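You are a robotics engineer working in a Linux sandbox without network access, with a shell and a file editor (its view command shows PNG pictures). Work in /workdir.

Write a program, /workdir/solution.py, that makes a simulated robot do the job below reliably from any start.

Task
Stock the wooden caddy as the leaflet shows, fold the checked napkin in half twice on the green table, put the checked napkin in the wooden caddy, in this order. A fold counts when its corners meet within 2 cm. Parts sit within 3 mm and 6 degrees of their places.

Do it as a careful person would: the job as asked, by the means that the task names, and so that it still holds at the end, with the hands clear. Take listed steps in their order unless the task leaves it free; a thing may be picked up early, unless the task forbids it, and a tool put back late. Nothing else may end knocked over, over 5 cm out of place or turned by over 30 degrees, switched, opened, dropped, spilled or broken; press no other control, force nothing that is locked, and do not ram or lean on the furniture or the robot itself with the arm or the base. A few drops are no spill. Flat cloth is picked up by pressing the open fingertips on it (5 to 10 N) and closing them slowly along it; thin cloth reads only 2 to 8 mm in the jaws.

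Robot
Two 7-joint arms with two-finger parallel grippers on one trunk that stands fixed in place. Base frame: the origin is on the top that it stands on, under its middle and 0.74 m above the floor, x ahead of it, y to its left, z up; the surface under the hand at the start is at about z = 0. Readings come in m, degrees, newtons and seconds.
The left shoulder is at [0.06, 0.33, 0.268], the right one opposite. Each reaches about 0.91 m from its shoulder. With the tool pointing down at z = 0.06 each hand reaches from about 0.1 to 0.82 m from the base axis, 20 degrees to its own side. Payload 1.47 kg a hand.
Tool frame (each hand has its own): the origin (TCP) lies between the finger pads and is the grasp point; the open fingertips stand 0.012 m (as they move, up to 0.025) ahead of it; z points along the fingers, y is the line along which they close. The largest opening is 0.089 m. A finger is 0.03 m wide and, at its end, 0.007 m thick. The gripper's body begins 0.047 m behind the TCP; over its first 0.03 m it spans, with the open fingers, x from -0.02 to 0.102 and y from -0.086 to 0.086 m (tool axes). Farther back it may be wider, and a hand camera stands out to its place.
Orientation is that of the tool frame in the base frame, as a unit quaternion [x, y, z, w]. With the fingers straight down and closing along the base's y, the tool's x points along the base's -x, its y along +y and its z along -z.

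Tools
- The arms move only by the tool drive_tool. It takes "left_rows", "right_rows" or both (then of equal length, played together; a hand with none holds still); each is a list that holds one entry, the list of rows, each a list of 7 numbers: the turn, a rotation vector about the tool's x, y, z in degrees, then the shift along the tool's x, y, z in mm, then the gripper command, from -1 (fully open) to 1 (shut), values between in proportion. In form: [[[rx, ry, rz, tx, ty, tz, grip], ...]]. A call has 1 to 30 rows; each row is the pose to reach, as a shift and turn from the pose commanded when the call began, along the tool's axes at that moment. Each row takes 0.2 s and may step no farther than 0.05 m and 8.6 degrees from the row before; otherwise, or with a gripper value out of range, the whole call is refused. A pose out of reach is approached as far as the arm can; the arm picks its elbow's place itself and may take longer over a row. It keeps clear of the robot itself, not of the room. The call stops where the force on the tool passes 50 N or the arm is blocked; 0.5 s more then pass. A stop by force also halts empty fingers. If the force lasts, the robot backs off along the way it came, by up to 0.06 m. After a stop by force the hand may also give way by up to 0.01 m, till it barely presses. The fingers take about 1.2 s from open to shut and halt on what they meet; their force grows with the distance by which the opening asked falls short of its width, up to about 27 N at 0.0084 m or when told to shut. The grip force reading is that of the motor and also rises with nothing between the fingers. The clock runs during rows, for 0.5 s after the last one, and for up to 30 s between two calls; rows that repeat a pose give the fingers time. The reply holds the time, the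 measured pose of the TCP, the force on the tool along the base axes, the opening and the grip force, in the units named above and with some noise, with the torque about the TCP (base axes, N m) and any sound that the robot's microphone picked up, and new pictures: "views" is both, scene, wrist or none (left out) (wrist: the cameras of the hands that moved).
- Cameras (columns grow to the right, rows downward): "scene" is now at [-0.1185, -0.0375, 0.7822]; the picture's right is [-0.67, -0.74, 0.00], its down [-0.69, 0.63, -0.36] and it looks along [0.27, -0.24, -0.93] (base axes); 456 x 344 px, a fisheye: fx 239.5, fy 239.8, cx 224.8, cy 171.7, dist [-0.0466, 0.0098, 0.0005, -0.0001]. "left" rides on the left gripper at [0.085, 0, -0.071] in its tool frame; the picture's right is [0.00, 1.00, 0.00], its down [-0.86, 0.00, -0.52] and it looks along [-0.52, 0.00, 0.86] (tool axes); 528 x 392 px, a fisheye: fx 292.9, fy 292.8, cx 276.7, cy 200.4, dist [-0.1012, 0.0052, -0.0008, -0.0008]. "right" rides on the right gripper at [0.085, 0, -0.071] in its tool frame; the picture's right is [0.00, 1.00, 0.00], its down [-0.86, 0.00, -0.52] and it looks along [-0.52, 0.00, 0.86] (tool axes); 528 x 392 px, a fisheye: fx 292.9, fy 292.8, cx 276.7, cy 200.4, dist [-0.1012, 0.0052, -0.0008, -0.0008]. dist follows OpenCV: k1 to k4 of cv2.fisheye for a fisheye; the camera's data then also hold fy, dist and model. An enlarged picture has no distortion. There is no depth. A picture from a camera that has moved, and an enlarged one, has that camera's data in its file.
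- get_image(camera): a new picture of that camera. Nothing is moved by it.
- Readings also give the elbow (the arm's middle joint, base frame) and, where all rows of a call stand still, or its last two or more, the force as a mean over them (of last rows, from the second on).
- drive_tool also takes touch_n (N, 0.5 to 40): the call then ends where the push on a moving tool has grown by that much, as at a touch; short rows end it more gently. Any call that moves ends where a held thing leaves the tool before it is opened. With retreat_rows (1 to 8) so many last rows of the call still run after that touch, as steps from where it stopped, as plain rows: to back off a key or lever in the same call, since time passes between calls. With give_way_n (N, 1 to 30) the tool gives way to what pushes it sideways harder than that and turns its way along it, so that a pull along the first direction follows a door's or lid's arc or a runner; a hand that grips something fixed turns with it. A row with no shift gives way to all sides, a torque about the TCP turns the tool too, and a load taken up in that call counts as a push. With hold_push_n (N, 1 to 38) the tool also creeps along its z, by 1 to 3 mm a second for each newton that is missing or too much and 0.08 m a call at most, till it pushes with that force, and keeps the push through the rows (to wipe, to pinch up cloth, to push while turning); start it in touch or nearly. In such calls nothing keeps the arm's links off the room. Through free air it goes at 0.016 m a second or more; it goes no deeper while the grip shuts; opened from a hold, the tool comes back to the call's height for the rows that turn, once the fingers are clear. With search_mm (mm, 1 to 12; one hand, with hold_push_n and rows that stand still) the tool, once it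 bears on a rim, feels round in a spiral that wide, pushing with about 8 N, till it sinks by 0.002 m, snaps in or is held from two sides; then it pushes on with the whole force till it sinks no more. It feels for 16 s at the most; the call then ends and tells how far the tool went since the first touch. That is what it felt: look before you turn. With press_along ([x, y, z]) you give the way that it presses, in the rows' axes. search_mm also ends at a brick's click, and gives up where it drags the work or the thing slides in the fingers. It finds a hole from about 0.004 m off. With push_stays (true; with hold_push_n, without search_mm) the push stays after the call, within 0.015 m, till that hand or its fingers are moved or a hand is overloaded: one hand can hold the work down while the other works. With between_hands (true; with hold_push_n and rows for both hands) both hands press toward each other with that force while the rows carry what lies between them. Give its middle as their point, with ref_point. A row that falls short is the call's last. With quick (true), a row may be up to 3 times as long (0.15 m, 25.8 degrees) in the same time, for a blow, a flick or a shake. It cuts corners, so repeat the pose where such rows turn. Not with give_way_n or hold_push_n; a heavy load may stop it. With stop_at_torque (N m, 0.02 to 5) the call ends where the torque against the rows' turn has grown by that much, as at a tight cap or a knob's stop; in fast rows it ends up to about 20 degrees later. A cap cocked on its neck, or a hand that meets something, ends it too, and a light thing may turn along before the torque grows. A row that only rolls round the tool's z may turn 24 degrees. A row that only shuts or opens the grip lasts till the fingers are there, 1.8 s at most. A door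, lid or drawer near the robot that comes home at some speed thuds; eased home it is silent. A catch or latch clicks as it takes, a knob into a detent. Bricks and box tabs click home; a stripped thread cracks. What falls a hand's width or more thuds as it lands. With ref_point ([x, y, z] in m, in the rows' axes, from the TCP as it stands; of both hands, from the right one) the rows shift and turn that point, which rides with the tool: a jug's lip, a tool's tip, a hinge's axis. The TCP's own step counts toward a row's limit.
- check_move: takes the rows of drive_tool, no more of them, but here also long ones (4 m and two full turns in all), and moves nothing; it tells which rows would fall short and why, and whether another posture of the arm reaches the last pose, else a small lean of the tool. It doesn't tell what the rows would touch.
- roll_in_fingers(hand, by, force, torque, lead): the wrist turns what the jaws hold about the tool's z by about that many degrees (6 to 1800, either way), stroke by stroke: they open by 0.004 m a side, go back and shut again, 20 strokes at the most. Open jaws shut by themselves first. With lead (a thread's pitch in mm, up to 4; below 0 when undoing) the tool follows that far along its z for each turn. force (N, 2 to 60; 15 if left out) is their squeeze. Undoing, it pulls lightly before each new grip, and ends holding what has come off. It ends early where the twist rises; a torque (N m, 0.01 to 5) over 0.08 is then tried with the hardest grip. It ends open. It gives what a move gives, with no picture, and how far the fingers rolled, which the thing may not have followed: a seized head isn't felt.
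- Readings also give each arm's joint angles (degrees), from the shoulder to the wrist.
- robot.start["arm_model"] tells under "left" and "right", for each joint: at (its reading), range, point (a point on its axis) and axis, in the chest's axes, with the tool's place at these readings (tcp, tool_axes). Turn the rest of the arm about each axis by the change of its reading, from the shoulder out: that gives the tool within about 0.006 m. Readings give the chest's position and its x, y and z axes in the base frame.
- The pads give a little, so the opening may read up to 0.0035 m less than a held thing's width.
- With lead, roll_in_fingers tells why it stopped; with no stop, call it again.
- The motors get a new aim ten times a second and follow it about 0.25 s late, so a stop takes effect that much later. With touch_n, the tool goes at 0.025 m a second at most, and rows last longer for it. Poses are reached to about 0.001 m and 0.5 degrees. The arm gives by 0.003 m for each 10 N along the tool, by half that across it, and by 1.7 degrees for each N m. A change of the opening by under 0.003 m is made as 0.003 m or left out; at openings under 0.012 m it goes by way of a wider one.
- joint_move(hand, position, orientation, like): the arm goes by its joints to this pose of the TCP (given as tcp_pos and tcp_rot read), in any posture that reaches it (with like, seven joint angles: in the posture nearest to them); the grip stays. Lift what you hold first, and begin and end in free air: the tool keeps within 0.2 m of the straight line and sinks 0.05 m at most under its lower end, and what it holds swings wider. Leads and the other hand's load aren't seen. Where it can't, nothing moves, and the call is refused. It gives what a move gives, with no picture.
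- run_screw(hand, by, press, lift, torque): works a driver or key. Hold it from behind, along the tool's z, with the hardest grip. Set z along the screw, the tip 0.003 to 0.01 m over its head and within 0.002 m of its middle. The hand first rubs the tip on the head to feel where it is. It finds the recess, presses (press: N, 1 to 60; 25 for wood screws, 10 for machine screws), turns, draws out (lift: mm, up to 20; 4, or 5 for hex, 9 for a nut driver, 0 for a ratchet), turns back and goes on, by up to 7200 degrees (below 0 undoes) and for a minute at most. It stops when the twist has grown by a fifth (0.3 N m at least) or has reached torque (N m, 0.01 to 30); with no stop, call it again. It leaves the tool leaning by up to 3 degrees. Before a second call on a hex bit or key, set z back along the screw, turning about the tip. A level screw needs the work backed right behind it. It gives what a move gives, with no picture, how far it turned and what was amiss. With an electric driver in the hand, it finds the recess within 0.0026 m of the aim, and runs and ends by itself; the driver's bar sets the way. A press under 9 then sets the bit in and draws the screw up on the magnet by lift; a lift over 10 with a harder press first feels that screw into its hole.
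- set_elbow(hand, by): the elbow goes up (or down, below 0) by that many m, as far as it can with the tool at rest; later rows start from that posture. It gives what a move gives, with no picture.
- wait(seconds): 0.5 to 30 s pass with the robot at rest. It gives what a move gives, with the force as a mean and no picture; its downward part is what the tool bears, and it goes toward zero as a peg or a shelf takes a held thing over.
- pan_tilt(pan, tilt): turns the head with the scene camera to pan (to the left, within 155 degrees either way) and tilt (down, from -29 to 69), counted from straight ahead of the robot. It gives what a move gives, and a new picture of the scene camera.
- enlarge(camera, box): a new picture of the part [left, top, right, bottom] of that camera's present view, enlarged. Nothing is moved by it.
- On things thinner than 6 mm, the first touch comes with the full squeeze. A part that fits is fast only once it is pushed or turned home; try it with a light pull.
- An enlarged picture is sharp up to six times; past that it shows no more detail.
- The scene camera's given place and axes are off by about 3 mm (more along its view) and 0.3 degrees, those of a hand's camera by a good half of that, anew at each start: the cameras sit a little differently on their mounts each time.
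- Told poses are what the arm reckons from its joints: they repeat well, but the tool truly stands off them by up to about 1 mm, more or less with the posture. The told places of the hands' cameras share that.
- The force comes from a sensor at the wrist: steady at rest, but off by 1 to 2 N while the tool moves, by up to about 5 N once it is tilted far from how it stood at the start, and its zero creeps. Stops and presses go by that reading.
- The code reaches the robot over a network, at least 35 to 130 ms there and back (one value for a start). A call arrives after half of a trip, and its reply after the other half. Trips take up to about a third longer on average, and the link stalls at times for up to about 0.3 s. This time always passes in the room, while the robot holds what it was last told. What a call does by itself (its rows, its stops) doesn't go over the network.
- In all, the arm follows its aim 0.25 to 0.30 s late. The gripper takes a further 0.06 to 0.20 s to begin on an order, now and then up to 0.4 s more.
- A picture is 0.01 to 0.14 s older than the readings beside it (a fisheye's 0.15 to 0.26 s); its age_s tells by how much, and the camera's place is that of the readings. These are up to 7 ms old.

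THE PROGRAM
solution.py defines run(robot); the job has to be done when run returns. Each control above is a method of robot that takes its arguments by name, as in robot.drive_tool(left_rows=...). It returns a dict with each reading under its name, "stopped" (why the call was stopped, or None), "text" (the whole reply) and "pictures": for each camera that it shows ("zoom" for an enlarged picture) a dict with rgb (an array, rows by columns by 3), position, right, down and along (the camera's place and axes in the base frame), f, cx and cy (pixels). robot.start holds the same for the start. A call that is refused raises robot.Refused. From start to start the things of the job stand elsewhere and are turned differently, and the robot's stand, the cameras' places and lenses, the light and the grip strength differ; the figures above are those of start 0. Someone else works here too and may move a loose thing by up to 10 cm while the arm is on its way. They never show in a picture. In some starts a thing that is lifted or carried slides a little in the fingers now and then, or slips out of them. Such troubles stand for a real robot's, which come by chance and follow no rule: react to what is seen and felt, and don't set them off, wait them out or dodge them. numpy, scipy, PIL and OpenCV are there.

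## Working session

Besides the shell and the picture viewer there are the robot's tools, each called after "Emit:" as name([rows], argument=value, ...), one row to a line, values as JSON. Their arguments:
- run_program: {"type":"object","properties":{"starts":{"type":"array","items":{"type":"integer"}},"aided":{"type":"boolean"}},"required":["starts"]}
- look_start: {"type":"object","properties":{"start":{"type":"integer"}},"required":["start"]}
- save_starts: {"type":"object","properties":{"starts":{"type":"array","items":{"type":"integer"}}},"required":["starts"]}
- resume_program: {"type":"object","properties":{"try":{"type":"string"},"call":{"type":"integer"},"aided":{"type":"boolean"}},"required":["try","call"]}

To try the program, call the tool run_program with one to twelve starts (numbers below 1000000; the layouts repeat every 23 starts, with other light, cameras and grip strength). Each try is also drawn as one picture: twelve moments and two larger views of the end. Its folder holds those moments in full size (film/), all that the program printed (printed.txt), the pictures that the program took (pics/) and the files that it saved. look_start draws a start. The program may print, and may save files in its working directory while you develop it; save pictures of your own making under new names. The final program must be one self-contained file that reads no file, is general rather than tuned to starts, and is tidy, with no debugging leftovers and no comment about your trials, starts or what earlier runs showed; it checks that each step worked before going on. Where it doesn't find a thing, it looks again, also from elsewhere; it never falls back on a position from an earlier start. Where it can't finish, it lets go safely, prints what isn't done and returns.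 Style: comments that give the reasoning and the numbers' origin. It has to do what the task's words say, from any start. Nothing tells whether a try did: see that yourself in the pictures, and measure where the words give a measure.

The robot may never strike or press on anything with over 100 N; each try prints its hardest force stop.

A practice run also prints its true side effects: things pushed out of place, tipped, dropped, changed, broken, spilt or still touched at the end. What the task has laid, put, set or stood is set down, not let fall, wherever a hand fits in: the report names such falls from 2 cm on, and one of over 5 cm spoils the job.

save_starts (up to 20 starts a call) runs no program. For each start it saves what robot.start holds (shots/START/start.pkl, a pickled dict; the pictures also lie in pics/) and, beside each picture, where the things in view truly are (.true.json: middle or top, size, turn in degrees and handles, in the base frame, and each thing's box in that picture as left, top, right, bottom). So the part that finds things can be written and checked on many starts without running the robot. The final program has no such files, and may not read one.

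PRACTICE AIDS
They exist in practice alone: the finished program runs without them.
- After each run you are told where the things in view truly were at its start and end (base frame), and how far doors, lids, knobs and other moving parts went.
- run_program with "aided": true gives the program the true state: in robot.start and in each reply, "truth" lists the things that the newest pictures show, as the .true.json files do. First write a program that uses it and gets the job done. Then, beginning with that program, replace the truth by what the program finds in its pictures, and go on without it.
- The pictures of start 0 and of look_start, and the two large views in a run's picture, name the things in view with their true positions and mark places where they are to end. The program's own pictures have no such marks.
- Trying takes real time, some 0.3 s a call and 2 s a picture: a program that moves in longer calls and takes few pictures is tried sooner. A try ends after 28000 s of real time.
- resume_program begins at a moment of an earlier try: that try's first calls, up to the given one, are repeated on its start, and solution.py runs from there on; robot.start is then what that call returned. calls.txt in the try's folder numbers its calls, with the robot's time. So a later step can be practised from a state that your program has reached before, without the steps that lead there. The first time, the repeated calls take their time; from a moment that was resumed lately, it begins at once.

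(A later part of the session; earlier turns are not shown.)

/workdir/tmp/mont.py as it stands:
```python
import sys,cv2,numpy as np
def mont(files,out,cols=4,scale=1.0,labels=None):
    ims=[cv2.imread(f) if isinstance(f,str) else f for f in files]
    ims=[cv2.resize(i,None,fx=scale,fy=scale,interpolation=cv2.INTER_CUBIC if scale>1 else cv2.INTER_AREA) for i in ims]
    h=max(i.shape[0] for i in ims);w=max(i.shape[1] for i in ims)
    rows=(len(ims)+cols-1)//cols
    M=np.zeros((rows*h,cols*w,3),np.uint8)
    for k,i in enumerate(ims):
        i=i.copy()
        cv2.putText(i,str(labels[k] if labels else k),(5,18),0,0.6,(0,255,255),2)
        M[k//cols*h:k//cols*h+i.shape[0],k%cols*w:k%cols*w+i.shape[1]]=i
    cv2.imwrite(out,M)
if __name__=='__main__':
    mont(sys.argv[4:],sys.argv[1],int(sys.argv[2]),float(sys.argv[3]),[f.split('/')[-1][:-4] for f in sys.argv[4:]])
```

```bash
cd /workdir && wc -l src/*.py dev/*.py && cat src/10_base.py src/20_view.py
```

```text
  157 src/10_base.py
  108 src/20_view.py
  108 src/30_caddy.py
  135 src/40_bottles.py
  189 src/50_stock.py
    9 dev/aid.py
   33 dev/e1.py
   42 dev/e2.py
   25 dev/e3.py
  488 dev/lib0.py
 1294 total
from itertools import chain

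import cv2
import numpy as np
from scipy.optimize import least_squares
from scipy.spatial.transform import Rotation as Rot

# ---------------------------------------------------------------------------
# The robot (figures from its data sheet unless said otherwise)
# ---------------------------------------------------------------------------
HANDS = ("left", "right")
SIDE = {"left": 1, "right": -1}
SHOULDER = {"left": np.array([0.06, 0.33, 0.0]), "right": np.array([0.06, -0.33, 0.0])}
UP = np.array([0.0, 0.0, 1.0])
FULL_OPEN = 0.089
TIP = 0.025            # nearly shut fingertips stand this far ahead of the TCP
ROW_TURN = 7.5         # degrees a row, under the limit of 8.6


class Trouble(Exception):
    """A step can't be finished; the text says what is wrong."""


def unit(v):
    v = np.asarray(v, float)
    return v / np.linalg.norm(v, axis=-1, keepdims=True)


def at(p, z=0.0):
    """The point p, set to the height z."""
    return np.array([p[0], p[1], z], float)


def way(degrees):
    """Level unit vector with that heading."""
    return np.array([np.cos(np.radians(degrees)), np.sin(np.radians(degrees)), 0.0])


def heading(v):
    return np.degrees(np.arctan2(v[1], v[0]))


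def wrap(degrees):
    return (degrees + 180) % 360 - 180


def left_of(v):
    return np.cross(UP, v)


def apart(p, q):
    """Level distance."""
    return float(np.hypot(p[0] - q[0], p[1] - q[1]))


def down(facing):
    """Fingers straight down; the hand's camera stands behind them and looks along `facing`."""
    return Rot.from_euler("z", heading(facing), degrees=True) * Rot.from_euler("y", 180, degrees=True)


def lean(rot, toward, degrees):
    """That orientation with the hand's body leaning toward a level direction."""
    return Rot.from_rotvec(left_of(unit(toward)) * np.radians(degrees)) * rot


def by_tip(point, rot):
    """Pose of the TCP that puts the fingertips at that point."""
    return np.asarray(point, float) - rot.apply([0, 0, TIP]), rot


class Rig:
    """Moves the arms through poses given in the base frame and keeps the newest readings."""

    def __init__(self, robot):
        self.robot = robot
        self.read = dict(robot.start)
        self.opening = {hand: FULL_OPEN for hand in HANDS}     # as last commanded

    def call(self, tool, **arguments):
        reply = getattr(self.robot, tool)(**arguments)
        self.read.update(reply)
        return reply

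    def pos(self, hand):
        return np.array(self.read[hand + "_tcp_pos"])

    def rot(self, hand):
        return Rot.from_quat(self.read[hand + "_tcp_rot"])

    def tip(self, hand):
        return self.pos(hand) + self.rot(hand).apply([0, 0, TIP])

    def facing(self, hand):
        return unit(at(self.rot(hand).apply([-1, 0, 0])))

    def width(self, hand):
        return self.read[hand + "_gripper_width"]

    def force(self, hand):
        return np.array(self.read[hand + "_force"])

    def play(self, paths, **options):
        """Runs rows of (position, orientation, opening) per hand; returns why it stopped, or None.

        Rows count from the commanded pose. Taking the measured pose for it makes
        each call take out the following error that the one before left."""
        count = max(map(len, paths.values()))
        base = {hand: (self.pos(hand), self.rot(hand)) for hand in paths}
        for first in range(0, count, 30):
            rows = {}
            for hand, path in paths.items():
                part = (path + path[-1:] * (count - len(path)))[first:first + 30]
                origin, back = base[hand][0], base[hand][1].inv()
                rows[hand + "_rows"] = [[np.r_[(back * rot).as_rotvec(degrees=True), 1000 * back.apply(pos - origin),
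                                               1 - 2 * opening / FULL_OPEN].tolist() for pos, rot, opening in part]]
                base[hand], self.opening[hand] = part[-1][:2], part[-1][2]
            stopped = self.call("drive_tool", views="none", **rows, **options)["stopped"]
            if stopped:
                return stopped
        return None

    def move(self, routes, step=0.04, opening=None, rest=0, **options):
        """Takes the hands in step along straight lines through their lists of (position, orientation)."""
        paths = {hand: [] for hand in routes}
        now = {hand: (self.pos(hand), self.rot(hand)) for hand in routes}
        for goals in zip(*routes.values()):
            legs = {hand: (pos - now[hand][0], (now[hand][1].inv() * rot).as_rotvec())
                    for hand, (pos, rot) in zip(routes, goals)}
            count = max(int(max(np.linalg.norm(shift) / step, np.degrees(np.linalg.norm(turn)) / ROW_TURN)) + 1
                        for shift, turn in legs.values())
            for hand, (shift, turn) in legs.items():
                paths[hand] += [(now[hand][0] + shift * part, now[hand][1] * Rot.from_rotvec(turn * part),
                                 self.opening[hand] if opening is None else opening)
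                                for part in np.arange(1, count + 1) / count]
            now = dict(zip(routes, goals))
        return self.play({hand: path + path[-1:] * rest for hand, path in paths.items()}, **options)

    def go(self, hand, pos, rot=None, **options):
        return self.move({hand: [(pos, self.rot(hand) if rot is None else rot)]}, **options)

    def shift(self, hands, by, **options):
        return self.move({hand: [(self.pos(hand) + by, self.rot(hand))] for hand in hands}, **options)

    def stay(self, hand, rows=1, opening=None, **options):
        opening = self.opening[hand] if opening is None else opening
        return self.play({hand: [(self.pos(hand), self.rot(hand), opening)] * rows}, **options)

    @staticmethod
    def wrist_angle(hand, pos, facing):
        """The last joint's angle with the tool down and the elbow straight above the arm's line."""
        return wrap(SIDE[hand] * (heading(facing) - heading(pos - SHOULDER[hand]) - 180))

    def swing(self, hand, pos, facing):
        """A move by the joints into the elbow-up posture, which unwinds the wrist if need be."""
        like = [-SIDE[hand] * heading(pos - SHOULDER[hand]), 10, 0, 110, 0, 60, self.wrist_angle(hand, pos, facing)]
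        return self.call("joint_move", hand=hand, position=pos.tolist(), like=[float(a) for a in like],
                         orientation=down(facing).as_quat().tolist())["stopped"]


# ---------------------------------------------------------------------------
# Pictures
# ---------------------------------------------------------------------------
class View:
    """A picture with its camera's place and lens."""

    def __init__(self, picture):
        self.lens = picture
        self.eye = np.array(picture["position"], float)
        self.axes = np.array([picture[key] for key in ("right", "down", "along")], float)
        # Tone = (log red/green, log blue/green, log brightness). Light and colour cast only
        # add to it, so tones are told as differences from the green table's.
        self.rgb = cv2.GaussianBlur(np.asarray(picture["rgb"], np.float32), (0, 0), 0.7)
        log = np.log(self.rgb + 4)
        self.tone = np.dstack([log[..., 0] - log[..., 1], log[..., 2] - log[..., 1], log.max(2)])
        # The table is the greenest of the dull surfaces and fills over a tenth of any picture.
        tones = cv2.resize(self.tone, None, fx=1 / 6, fy=1 / 6, interpolation=cv2.INTER_AREA).reshape(-1, 3)
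        dull = tones[(np.abs(tones[:, :2]).max(1) < 0.3) & (tones[:, 2] > np.log(25))]
        if len(dull):
            self.tone -= np.median(dull[np.argsort(dull[:, 0] + 0.3 * dull[:, 1])[:len(tones) // 8]], 0)

    def pixels(self, points, mount=None):
        """Where points show; mount is a trial error of the camera (shift, turn) in its own axes."""
        seen = (np.asarray(points) - self.eye) @ self.axes.T
        if mount is not None:
            seen = Rot.from_rotvec(mount[3:]).inv().apply(seen - mount[:3])
        x, y, z = np.moveaxis(seen, -1, 0)
        lens = self.lens
        if lens.get("model") == "fisheye":
            radius = np.hypot(x, y) + 1e-9
            angle = np.arctan2(radius, z)
            scale = angle * np.polyval([*lens["dist"][::-1], 1], angle ** 2) / radius
        else:
            scale = 1 / np.maximum(z, 1e-6)
        return np.stack([lens["cx"] + lens["f"] * x * scale, lens["cy"] + lens.get("fy", lens["f"]) * y * scale], -1)

    def remount(self, mount):
        self.eye = self.eye + mount[:3] @ self.axes
        self.axes = Rot.from_rotvec(mount[3:]).inv().as_matrix() @ self.axes
        return self

    def sample(self, points, image=None):
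        """The tones (or that image's values) at those points, NaN outside the picture."""
        image = self.tone if image is None else image
        uv = self.pixels(points).astype(np.float32)
        flat = uv.reshape(-1, 2)
        padded = np.pad(flat, ((0, -len(flat) % 1024), (0, 0))).reshape(-1, 1024, 2)   # remap wants a short side
        values = cv2.remap(image, padded, None, cv2.INTER_LINEAR, borderValue=(np.nan,) * 4)
        return values.reshape(-1, *image.shape[2:])[:len(flat)].reshape(*uv.shape[:-1], *image.shape[2:])


class Grid:
    """Square cells on a level plane; columns run along `axis`, rows to its left."""

    def __init__(self, middle, half, cell, axis=(1.0, 0.0, 0.0)):
        self.cell, self.u = cell, np.array(axis, float)
        self.v = left_of(self.u)
        columns, rows = (np.broadcast_to(half, 2) / cell).astype(int)
        self.origin = np.asarray(middle) - cell * (columns * self.u + rows * self.v)
        self.points = self.point(np.stack(np.meshgrid(np.arange(2 * columns + 1), np.arange(2 * rows + 1)), -1))

    def point(self, index):
        """Base-frame point of (column, row)."""
        return self.origin + self.cell * np.asarray(index) @ np.array([self.u, self.v])

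    def index(self, point):
        return (np.asarray(point) - self.origin) @ np.array([self.u, self.v]).T / self.cell


def across(view, points, tangents):
    """Unit normals of an outline as the camera sees it: square to the line of sight and the outline."""
    return unit(np.cross(tangents, points - view.eye))


def edge_profiles(view, points, normals, reach, contrast):
    """How strong an edge lies at each offset along the normals; `contrast` rates a step in tone.

    The step is taken over 3 pixels, about the blur of these cameras."""
    half = 1.5 * np.linalg.norm(points.mean(0) - view.eye) / view.lens["f"]
    offsets = np.arange(-reach, reach + 1e-9, half / 4)
    line = points[:, None] + offsets[:, None] * normals[:, None]
    inner, outer = (view.sample(line + side * half * normals[:, None]) for side in (-1, 1))
    return offsets, np.nan_to_num(contrast(outer - inner))


def best_shift(outlines, shifts):
    """Of the trial shifts, the one that lays the outlines (profiles, normals) on the most edges; and its score."""
    scores = np.mean([np.mean([np.interp(shifts @ normal, offsets, row, 0, 0) for normal, row in zip(normals, rows)], 0)
                      for (offsets, rows), normals in outlines], 0)
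    return shifts[np.argmax(scores)], scores.max()


def lattice(*steps):
    """All sums of one vector from each of the lists."""
    total = np.zeros((1, 3))
    for vectors in steps:
        total = (total[:, None] + np.asarray(vectors)).reshape(-1, 3)
    return total


def span(axis, reach, count):
    return np.linspace(-reach, reach, count)[:, None] * np.asarray(axis, float)


def level_shifts(reach, count):
    return lattice(span([1, 0, 0], reach, count), span([0, 1, 0], reach, count))
```

```bash
cd /workdir && cat src/30_caddy.py src/40_bottles.py
```

```text
# ---------------------------------------------------------------------------
# The caddy: a row of seven holes in a block, and a tray beside it (measured on the thing)
# ---------------------------------------------------------------------------
HOLES, PITCH, HOLE_RADIUS = 7, 0.040, 0.016
BLOCK_TOP, HOLE_FLOOR = 0.030, 0.008
TRAY_FROM_ROW = 0.161                       # middle of the tray's floor from the row of holes
TRAY_SIZE, TRAY_FLOOR = (0.270, 0.232), 0.006
WOOD = np.array([0.36, -0.29])              # its colour, as a tone


class Caddy:
    """Pose of the caddy: `middle` of the row of holes, and `along` the row from the first hole to the last.

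    Seen from the tray, the first hole is on the left; so the tray lies to the right of `along`."""

    def __init__(self, middle, along):
        self.middle, self.along = at(middle, BLOCK_TOP), unit(at(along))
        self.front = -left_of(self.along)
        self.tray = at(self.middle + TRAY_FROM_ROW * self.front, TRAY_FLOOR)

    def hole(self, number):
        return self.middle + (number - (HOLES - 1) / 2) * PITCH * self.along

    def fitted(self, centres):
        """The pose that fits the measured holes {number: centre}; fewer than three leave its turn as it is."""
        numbers, points = np.array(list(centres)), np.array(list(centres.values()))
        along = self.along if len(centres) < 3 else unit((numbers - numbers.mean()) @ points)
        return Caddy(points.mean(0) - (numbers.mean() - (HOLES - 1) / 2) * PITCH * along, along)


def woodness(tones):
    return np.exp(-np.sum((tones[..., :2] - WOOD) ** 2, -1) / 0.22 ** 2)


def search_caddy(view, grid, first=0, roughly=None):
    """Looks over the grid for the row of holes that are still empty, from number `first` on.

    A hole is a dark disc ringed by wood. `roughly` is the row's direction to within 60 degrees."""
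    tones = view.sample(grid.points)
    wood = np.nan_to_num(woodness(tones)).astype(np.float32)
    light = np.nan_to_num(tones[..., 2], nan=-1)
    count = int(0.022 / grid.cell)
    radius = grid.cell * np.hypot(*np.mgrid[-count:count + 1, -count:count + 1])

    def mean(image, inner, outer):
        kernel = ((radius >= inner) & (radius < outer)).astype(np.float32)
        return cv2.filter2D(image, -1, kernel / kernel.sum())

    dark = np.clip((mean(light, 0.017, 0.022) - mean(light, 0, 0.014)) * mean(wood, 0.017, 0.022), 0, 0.5)
    dark = dark + 1e-3 * cv2.GaussianBlur(dark, (0, 0), 3)          # no ties on the clipped tops
    peaks = np.argwhere((dark == cv2.dilate(dark, np.ones((9, 9)))) & (dark > 0.12))[:, ::-1]

    def read(image, points):
        index = np.clip(np.rint(grid.index(points)).astype(int), 0, np.array(image.shape[::-1]) - 1)
        return image[index[..., 1], index[..., 0]]

    best, found = 0.1, None
    turns = range(0, 360) if roughly is None else heading(roughly) + np.array(sorted(range(-60, 61), key=abs))
    for peak in grid.point(peaks):
        for along in map(way, turns):
            caddy = Caddy(peak + ((HOLES - 1) / 2 - first) * PITCH * along, along)
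            darkness = read(dark, caddy.hole(np.arange(first, HOLES)[:, None]))
            # The weakest hole counts most: a row taken one hole off has one on bare wood.
            score = min(darkness.min() * 2, darkness.mean())
            if score > best and read(wood, caddy.tray + span(along, 0.1, 9)).mean() > 0.3:
                best, found = score, caddy
    return found


def measure_holes(view, caddy, first=0):
    """Centres {number: point} of the empty holes that show clearly within 15 mm of where they should be."""
    radial = np.array([way(angle) for angle in np.arange(0, 360, 7.5)])

    def snap(centres, reach):
        outlines = []
        for centre in centres:
            rim = centre + HOLE_RADIUS * radial
            normals = across(view, rim, -left_of(radial))
            outlines.append((edge_profiles(view, rim, normals, 1.5 * reach, lambda step: np.tanh(step[..., 2] / 0.6)),
                             normals))
        return best_shift(outlines, level_shifts(reach, 31))

    # Only steep views count: a slanting one turns an error in height into a level one.
    steep = [n for n in range(first, HOLES) if unit(view.eye - caddy.hole(n))[2] > 0.75]
    common = snap([caddy.hole(n) for n in steep], 0.015)[0] if steep else 0
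    centres = {}
    for number in steep:
        centre = caddy.hole(number) + common
        shift, strength = snap([centre], 0.003)
        if strength > 0.35 and not np.isnan(view.sample(centre + shift + 1.2 * HOLE_RADIUS * radial)).any():
            centres[number] = centre + shift
    return centres


def fit_mount(sightings, caddy):
    """The hand camera's error on its mount, from the holes seen with the hand facing opposite ways.

    sightings: (view, centres). The error turns with the hand and the caddy doesn't, which parts them."""
    def misfit(guess):
        mount, trial = guess[:6], Caddy(caddy.middle + [*guess[6:8], 0], way(heading(caddy.along) + guess[8]))
        pixels = [view.pixels([trial.hole(n) for n in centres], mount) - view.pixels(list(centres.values()))
                  for view, centres in sightings]
        # Weights: 0.3 px for a hole; the data sheet's 2 mm and 0.2 degrees for the mount.
        return np.r_[np.concatenate(pixels).ravel() / 0.3, mount[:3] / 0.002, mount[3:] / np.radians(0.2)]

    return least_squares(misfit, np.zeros(9), x_scale=[0.001] * 8 + [0.1]).x[:6]


# ---------------------------------------------------------------------------
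# The bottles and shakers
# ---------------------------------------------------------------------------
RADIUS = 0.015
BOARD_TOP = 0.008
BODY_SPOTS = 15        # spots at which a body's tone is read: five heights by three sides
# Profiles as (height, radius), measured in a side view.
BOTTLE = 0.001 * np.array([(1.5, 14.6), (10, 15), (20, 15), (30, 15), (40, 15), (50, 15), (61, 15), (65, 14.2),
                           (71, 11.4), (77.5, 8.8), (85, 8.8), (92.7, 8.8)])
SHAKER = 0.001 * np.array([(1.5, 14.6), (10, 15), (20, 15), (30, 15), (40, 15), (50, 15), (61, 15), (65, 13.7),
                           (71, 13.5), (75, 11.4), (78, 7.5)])


class Kind:
    """One of the things to stock, with its tone and by how much light and gloss change its colour."""

    def __init__(self, name, profile, tone, spread):
        self.name, self.profile, self.tone = name, profile, np.array(tone)
        self.spread = np.array([spread, spread, 0.55])

    def likeness(self, tones, parts=3):
        """0 to 1; with parts=2 brightness is left out."""
        return np.nan_to_num(np.exp(-np.sum(((tones - self.tone) / self.spread)[..., :parts] ** 2, -1)))


# The leaflet's steps, which fill the holes from left to right as the caddy's labels say too.
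LEAFLET = [Kind("salt", SHAKER, (0.09, 0.06, 0.3), 0.12), Kind("pepper", SHAKER, (0.08, 0.11, -0.95), 0.16),
           Kind("hot sauce", BOTTLE, (0.9, -0.02, 0.0), 0.35), Kind("mild sauce", BOTTLE, (-0.26, -0.35, -0.3), 0.25),
           Kind("smoky sauce", BOTTLE, (0.59, -0.4, 0.27), 0.25), Kind("ranch", BOTTLE, (-0.17, 0.39, -0.15), 0.22),
           Kind("lime juice", BOTTLE, (0.18, -0.85, 0.1), 0.4)]


def silhouette(view, profile, foot, axis=UP):
    """Points of a bottle's outline with their normals, and spots on its near side, then on its top."""
    eye = view.eye - foot
    height = eye @ axis
    far = np.linalg.norm(eye - height * axis) + 1e-9
    near = unit(eye - height * axis + 1e-9 * view.axes[0])
    side = np.cross(axis, near)
    # Candidates lie on the profile's circles, among them where the sight grazes the body.
    graze = np.arccos(min(RADIUS / far, 0.9))
    turn = np.r_[np.linspace(-graze, graze, 9)[:-1], np.linspace(graze, 2 * np.pi - graze, 11)[:-1]]
    radial = np.tile(np.outer(np.cos(turn), near) + np.outer(np.sin(turn), side), (len(profile), 1))
    levels, radii = np.repeat(profile, len(turn), 0).T
    points = radii[:, None] * radial + levels[:, None] * axis
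    # One is on the outline if the line of sight through it cuts none of the circles.
    rays = points - eye
    cuts = eye + rays[:, None] * ((profile[:, 0] - height) / (levels[:, None] - height + 1e-9))[..., None]
    off_axis = np.linalg.norm(cuts - profile[:, :1] * axis, axis=-1)
    normals = across(view, foot + points, np.cross(axis, radial))
    normals *= np.sign(np.sum(normals * radial, 1))[:, None]
    clear = off_axis > profile[:, 1] - 0.0002
    keep = clear.all(1)
    if profile is SHAKER:                   # the seam under the steel top is its plainest line
        keep |= (levels == SHAKER[7, 0]) & clear[:, 8:].all(1)
    body = lattice(np.linspace(0.008, 0.056, 5)[:, None] * axis,
                   [RADIUS * (np.cos(a) * near + np.sin(a) * side) for a in (-0.6, 0, 0.6)])
    top = lattice([profile[-1, 0] * axis], span(near, 0.007, 5), span(side, 0.007, 5))
    return foot + points[keep], normals[keep], foot + np.r_[body, top]


def step_size(step):
    """0 to 1 for a step in tone; shading changes brightness more readily than colour."""
    return np.tanh(np.linalg.norm(step * [1, 1, 0.6], axis=-1) / 0.25)


def rate(view, kinds, points, normals, body):
    """For poses on the leading axes: how well an outline of each kind's colour stands out there."""
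    inside, outside = (view.sample(points + side * 0.003 * normals) for side in (-1, 1))
    edges = np.nan_to_num(step_size(inside - outside)).mean(-1)
    shown = view.sample(body)
    tone = np.median(shown[..., :BODY_SPOTS, :], -2)
    # The shakers have little colour to go by, but their steel tops glint.
    glint = np.clip(np.nan_to_num(shown[..., BODY_SPOTS:, 2]).max(-1) / 0.7, 0.4, 1)
    return np.stack([edges * np.sqrt(kind.likeness(tone)) * kind.likeness(inside, 2).mean(-1)
                     * (glint if kind.profile is SHAKER else 1) for kind in kinds])


def search_bottles(view, kinds, around, reach):
    """The best place {kind: (foot, rating)} for each kind, standing within reach of a point.

    The outline depends only on the distance from under the camera, so it is made once a ring."""
    below, places, ratings = at(view.eye, BOARD_TOP), [], []
    for far in np.arange(max(0.005, apart(around, below) - reach), apart(around, below) + reach, 0.003):
        turns = Rot.from_euler("z", np.arange(0, 2 * np.pi, 0.003 / far)).as_matrix()
        turns = turns[np.linalg.norm((below + turns[:, :, 0] * far - around)[:, :2], axis=1) < reach]
        rating = np.zeros((len(kinds), len(turns)))
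        for profile in (BOTTLE, SHAKER):
            alike = [i for i, kind in enumerate(kinds) if kind.profile is profile]
            if alike and len(turns):
                points, normals, body = silhouette(view, profile, below + [far, 0, 0])
                points, normals, body = (part @ turns.transpose(0, 2, 1)
                                         for part in (points - below, normals, body - below))
                rating[alike] = rate(view, [kinds[i] for i in alike], below + points, normals, below + body)
        places.append(below + turns[:, :, 0] * far)
        ratings.append(rating)
    places, ratings = np.concatenate(places), np.concatenate(ratings, 1)
    search_bottles.dbg = places, ratings
    return {kind: (places[np.argmax(rating)], rating.max()) for kind, rating in zip(kinds, ratings)}


def snap_bottle(views, kind, foot):
    """Lays a standing bottle's outline on the edges in views from above and aslant; returns its foot.

    The two directions together tell the height, which is that of one of the surfaces it can stand on."""
    def snapped(start, reach):
        parts = []
        for view in views:
            points, normals, _ = silhouette(view, kind.profile, start)
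            parts.append((edge_profiles(view, points, normals, 1.5 * reach, step_size), normals))
        shift, strength = best_shift(parts, level_shifts(reach, 17))
        return start + shift, strength

    fits = [snapped(snapped(at(foot, height), 0.007)[0], 0.0012) for height in (0.0, BOARD_TOP, BLOCK_TOP)]
    return max(fits, key=lambda fit: fit[1])[0]


def held_foot(view, kind, tcp, rot):
    """Where the held bottle's foot is, in tool axes. A bottle that slides goes down and may lean sideways."""
    sideways, fingers = rot.apply([[0, 1, 0], [0, 0, 1]])
    fits = []
    for depth in np.arange(0.048, 0.1, 0.001):
        points, normals, _ = silhouette(view, kind.profile, tcp + depth * fingers, -fingers)
        level = depth - (points - tcp) @ fingers
        # The foot and the top show; between them the fingers hide the outline.
        foot, top = level < 0.015, (level > 0.063) & (np.abs(normals @ fingers) > 0.3)
        (shift, foot_score), (_, top_score) = (
            best_shift([(edge_profiles(view, points[part], normals[part], 0.004, step_size), normals[part])],
                       span(sideways, 0.003, 13)) for part in (foot, top))
        colour = kind.likeness(view.sample(points[foot] + shift - 0.004 * normals[foot])).mean()
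        fits.append((foot_score * np.sqrt(colour) + top_score, shift @ sideways, depth))
    held_foot.dbg=np.array(fits)
    return np.array([0, *max(fits)[1:]])
```

```bash
cd /workdir && cat src/50_stock.py dev/aid.py dev/e3.py tmp/l.py
```

```text
class Workplace:
    """What the steps share: the arms, the cameras and where the caddy was last seen."""

    # Out of the head camera's way and over free table, clear of the leaflet's height (0.265 m) on the right.
    PARK = {"left": np.array([0.36, 0.30, 0.24]), "right": np.array([0.42, -0.36, 0.34])}
    HEAD_POSES = [(0, 69), (-50, 60), (50, 60), (-100, 60), (100, 60)]      # the first covers both arms' reach

    def __init__(self, robot):
        self.rig = Rig(robot)
        self.mount = {hand: np.zeros(6) for hand in HANDS}
        self.caddy = None

    def look(self, hand):
        return View(self.rig.call("get_image", camera=hand)["pictures"][hand]).remount(self.mount[hand])

    def look_with_head(self, pan, tilt):
        self.rig.call("pan_tilt", pan=pan, tilt=tilt)
        self.rig.call("wait", seconds=0.5)                  # pictures lag, and the head has to be at rest
        return View(self.rig.call("get_image", camera="scene")["pictures"]["scene"])

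    def unfold_arms(self):
        """From any posture into the elbow-up one. A joint move may sag by 5 cm, so it starts high."""
        self.rig.move({hand: [(at(self.rig.pos(hand), 0.38), self.rig.rot(hand))] for hand in HANDS})
        for hand in HANDS:
            self.rig.swing(hand, at(self.PARK[hand], 0.38), way(180))

    def find_caddy(self, first=0):
        """Finds the caddy by its empty holes, to about a centimetre."""
        roughly = self.caddy and self.caddy.along
        reach = Grid([0.35, 0, BLOCK_TOP], (0.55, 0.8), 0.002)
        views = chain(map(self.look, HANDS[::-1] if self.caddy else ()),
                      (self.look_with_head(*pose) for pose in self.HEAD_POSES), map(self.look, HANDS))
        for view in views:
            caddy = search_caddy(view, reach, first, roughly)
            if caddy:
                self.caddy = caddy
                return
        raise Trouble("I can't find the caddy's holes")


class Stocker:
    """Puts the seven things in their holes with the hand on the caddy's side."""

    GRIP = 0.056           # TCP above the foot: the gripper's body then clears the 0.101 m tall neighbours
    HOVER = 0.16           # open fingertips pass over the bottles
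    CARRY = 0.205          # a held bottle passes over them even after sliding by 4 cm
    SURVEY = 0.28

    def __init__(self, place):
        self.place, self.rig = place, place.rig
        self.hand = "right" if place.caddy.middle[1] < 0 else "left"
        self.standing = {}                                  # kind: foot, of those not yet stocked

    @property
    def facing(self):
        """The camera then stands over the empty holes, and the fingers close across the row."""
        return -self.place.caddy.along

    def view_from(self, pos, facing=None, **options):
        self.rig.go(self.hand, pos, down(self.facing if facing is None else facing), rest=2, **options)
        return self.place.look(self.hand)

    def calibrate(self):
        """The holes leave 1 mm of play, less than the hand camera's error; so that is measured first."""
        place = self.place
        for _ in range(3):
            spot, sightings = at(place.caddy.middle, 0.22), []
            for facing in (-self.facing, self.facing):
                self.rig.swing(self.hand, at(spot, 0.28), facing)
                view = self.view_from(spot, facing)
                sightings.append((view, measure_holes(view, place.caddy)))
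            if all(len(centres) >= 3 for _, centres in sightings):
                place.mount[self.hand] = fit_mount(sightings, place.caddy)
                place.caddy = place.caddy.fitted({**sightings[0][1], **sightings[1][1]})
                return
            self.rig.go(self.hand, place.PARK[self.hand])
            place.find_caddy()
        raise Trouble("I can't see the caddy's holes from close by")

    def survey(self, kind, attempt):
        """Looks from above for all that is still to stock, around the caddy until `kind` shows."""
        caddy = self.place.caddy
        todo = LEAFLET[LEAFLET.index(kind):]
        spots = [caddy.tray + far * caddy.along + side * caddy.front
                 for far in (-0.2, -0.1, 0.05, 0.2) for side in (-0.04, 0.08)]
        for spot in np.roll(spots, -attempt, 0):
            if 0.25 < apart(spot, SHOULDER[self.hand]) < 0.7:
                self.rig.go(self.hand, at(self.rig.pos(self.hand), self.SURVEY))
                found = search_bottles(self.view_from(at(spot, self.SURVEY)), todo, spot, 0.24)
                self.standing = {each: foot for each, (foot, rating) in found.items() if rating > 0.25}
                if kind in self.standing:
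                    return

    def grip_facing(self, kind):
        """A turn of the hand at which the open fingers, 5 cm to each side with their links, have room."""
        foot = self.standing[kind]
        others = np.array([at(p - foot) for each, p in self.standing.items() if each is not kind] + [[1, 1, 0]])

        def room(facing):
            return np.hypot(others @ facing, np.maximum(np.abs(others @ left_of(facing)) - 0.045, 0)).min()

        facings = [way(heading(self.facing) + turn) for turn in (0, 20, -20, 40, -40, 60, -60, 80, -80, 100, -100)]
        return max((f for f in facings if abs(self.rig.wrist_angle(self.hand, foot, f)) < 165),
                   key=lambda facing: min(room(facing), 0.03))

    def locate(self, kind):
        """Ends with the open hand over the thing, just seen there; returns its foot."""
        for attempt in range(8):
            if kind not in self.standing:
                self.survey(kind, attempt)
                if kind not in self.standing:
                    break
            guess, facing = self.standing[kind], self.grip_facing(kind)
            over = at(guess, self.HOVER)
            views = [self.view_from(over + ahead * facing, facing, opening=0.055) for ahead in (0.06, 0)]
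            foot, rating = search_bottles(views[1], [kind], guess, 0.04)[kind]
            if rating < 0.28:
                del self.standing[kind]
                continue
            self.standing[kind] = foot = snap_bottle(views, kind, foot)
            if apart(foot, guess) < 0.012:                  # else it has been moved, maybe between the views
                return foot
        raise Trouble(f"I can't find the {kind.name} standing anywhere")

    def holds(self):
        """Body or, after a slide, shoulder."""
        return 0.014 < self.rig.width(self.hand) < 0.034

    def pick(self, kind):
        rig, hand = self.rig, self.hand
        foot = self.locate(kind)
        rig.go(hand, at(foot, self.HOVER - 0.02))
        rig.go(hand, foot + self.GRIP * UP, touch_n=6)
        if rig.pos(hand)[2] < foot[2] + self.GRIP + 0.004:  # nothing was in the fingers' way
            rig.stay(hand, opening=0)
            if self.holds() and not rig.go(hand, at(foot, self.CARRY)) and self.holds():
                return True
        self.withdraw()
        return False

    def withdraw(self):
        self.rig.stay(self.hand, opening=0.048)
        self.rig.go(self.hand, at(self.rig.pos(self.hand), max(self.HOVER, self.rig.pos(self.hand)[2])))

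    def insert(self, kind, number):
        """Sets the held thing down on the floor of its hole; False if it left the hand on the way."""
        place, rig, hand = self.place, self.rig, self.hand
        for _ in range(6):
            rig.go(hand, at(rig.pos(hand), self.CARRY))
            view = self.view_from(at(place.caddy.hole(number), self.CARRY))
            if not self.holds():
                return False
            centres = measure_holes(view, place.caddy, number)
            if number not in centres:
                rig.go(hand, at(place.caddy.middle, self.SURVEY), rest=2)
                place.find_caddy(number)
                continue
            place.caddy = place.caddy.fitted(centres)
            foot = held_foot(view, kind, rig.pos(hand), rig.rot(hand))
            rot = down(self.facing)
            seat = at(place.caddy.hole(number), HOLE_FLOOR) - rot.apply(foot)
            # The second, short move takes out what the first leaves over.
            rig.go(hand, at(seat, 0.14), rot)
            rig.go(hand, at(seat, 0.135), rot)
            rig.go(hand, seat - 0.007 * UP, rot, touch_n=5)
            halfway = seat[2] + (BLOCK_TOP - HOLE_FLOOR) / 2
            if self.holds() and rig.pos(hand)[2] > halfway:             # it stands on the rim
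                rig.stay(hand, 3, hold_push_n=5, search_mm=4)
            if self.holds() and rig.pos(hand)[2] < halfway:
                return True
        raise Trouble(f"the {kind.name} won't go into its hole")

    def stands_in_hole(self, kind, number):
        hole = self.place.caddy.hole(number)
        foot, rating = search_bottles(self.view_from(at(hole, self.HOVER)), [kind], hole, 0.03)[kind]
        self.dbg = foot - hole, rating
        return rating > 0.2 and apart(foot, hole) < 0.009   # one left on the rim would seem 12 mm off

    def stock(self, kind, number):
        for _ in range(6):
            if self.pick(kind):
                seated = self.insert(kind, number)
                self.withdraw()
                del self.standing[kind]
                if seated and self.stands_in_hole(kind, number):
                    return
        raise Trouble(f"I can't get the {kind.name} into its hole")

def ab(a,b,z=0.0): return np.array([(b-a)*0.70711,(a+b)*0.70711,z])
def toab(p): p=np.array(p); return np.stack([(p[...,1]-p[...,0])*0.70711,(p[...,0]+p[...,1])*0.70711],-1)
UA=ab(1,0); UB=ab(0,1)
NAMES=['white shaker','black shaker','red sauce bottle','green sauce bottle','orange sauce bottle','ranch bottle','lime juice bottle']
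def things(r):
    t=r.get('truth'); t=t.get('things',[]) if isinstance(t,dict) else t or []
    return {x['name']:x for x in t if 'centre' in x}
def mm(p): p=np.array(p); return np.round(1000*np.r_[toab(p),p[2:]],1).tolist()
import pickle
LOG=[]; TR={}
_call=Rig.call
def call(s,tool,**kw):
    r=_call(s,tool,**kw); TR.update(things(r))
    for c,p in (r.get('pictures') or {}).items(): LOG.append((c,p,things(r),s.pos('right'),s.rot('right').as_quat()))
    if 'search_mm' in kw: print('  search',[l for l in r['text'].split('\n') if 'went since' in l][0][-27:] if 'went since' in r['text'] else r['stopped'])
    elif r.get('stopped') and 'touch_n' not in kw: print('  stop',r['stopped'][:70])
    return r
Rig.call=call
def run(robot):
    w=Workplace(robot); w.unfold_arms(); w.find_caddy(); s=Stocker(w); s.calibrate()
    out=[]
    _loc=s.locate
    def loc(kind):
        f=_loc(kind); t=TR.get(NAMES[LEAFLET.index(kind)])
        if t and (apart(f,t['centre'])>0.003 or abs(f[2]-t['foot_top_z'][0])>0.003): print('  LOC',kind.name,mm(f-at(t['centre'],t['foot_top_z'][0])))
        return f
    s.locate=loc
    try:
        for k,K in enumerate(LEAFLET):
            s.stock(K,k); out.append(f'{1000*np.hypot(*s.dbg[0][:2]):.0f}/{s.dbg[1]:.2f}')
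    except Trouble as e: print('TROUBLE',e)
    print(*out)
    pickle.dump(LOG,open('log.pkl','wb'))
import pickle,glob,sys,cv2,numpy as np
sys.path.insert(0,'/workdir/tmp')
from mont import mont
np.set_printoptions(precision=2,suppress=True,linewidth=170)
def src(*names):
    return ''.join(open(f).read() for f in sorted(glob.glob('/workdir/src/*.py')))+open('/workdir/dev/aid.py').read()
exec(src())
def logs(pat='runs/02[45]_*'):
    return {f.split('/')[1]:pickle.load(open(f,'rb')) for f in sorted(glob.glob(pat+'/log.pkl'))}
def show(ims,cols=4,scale=1.0,labels=None,out='tmp/a.png'): mont([np.ascontiguousarray(i[...,::-1]) if i.ndim==3 else cv2.cvtColor(i,cv2.COLOR_GRAY2BGR) for i in ims],out,cols,scale,labels)
import json
def load(f):
    c=json.load(open(f[:-4]+'.json')); c['rgb']=cv2.imread(f)[...,::-1].copy(); return c
def get(l,tag,i=0): return [x for x in l if x[0]==tag][i]
```

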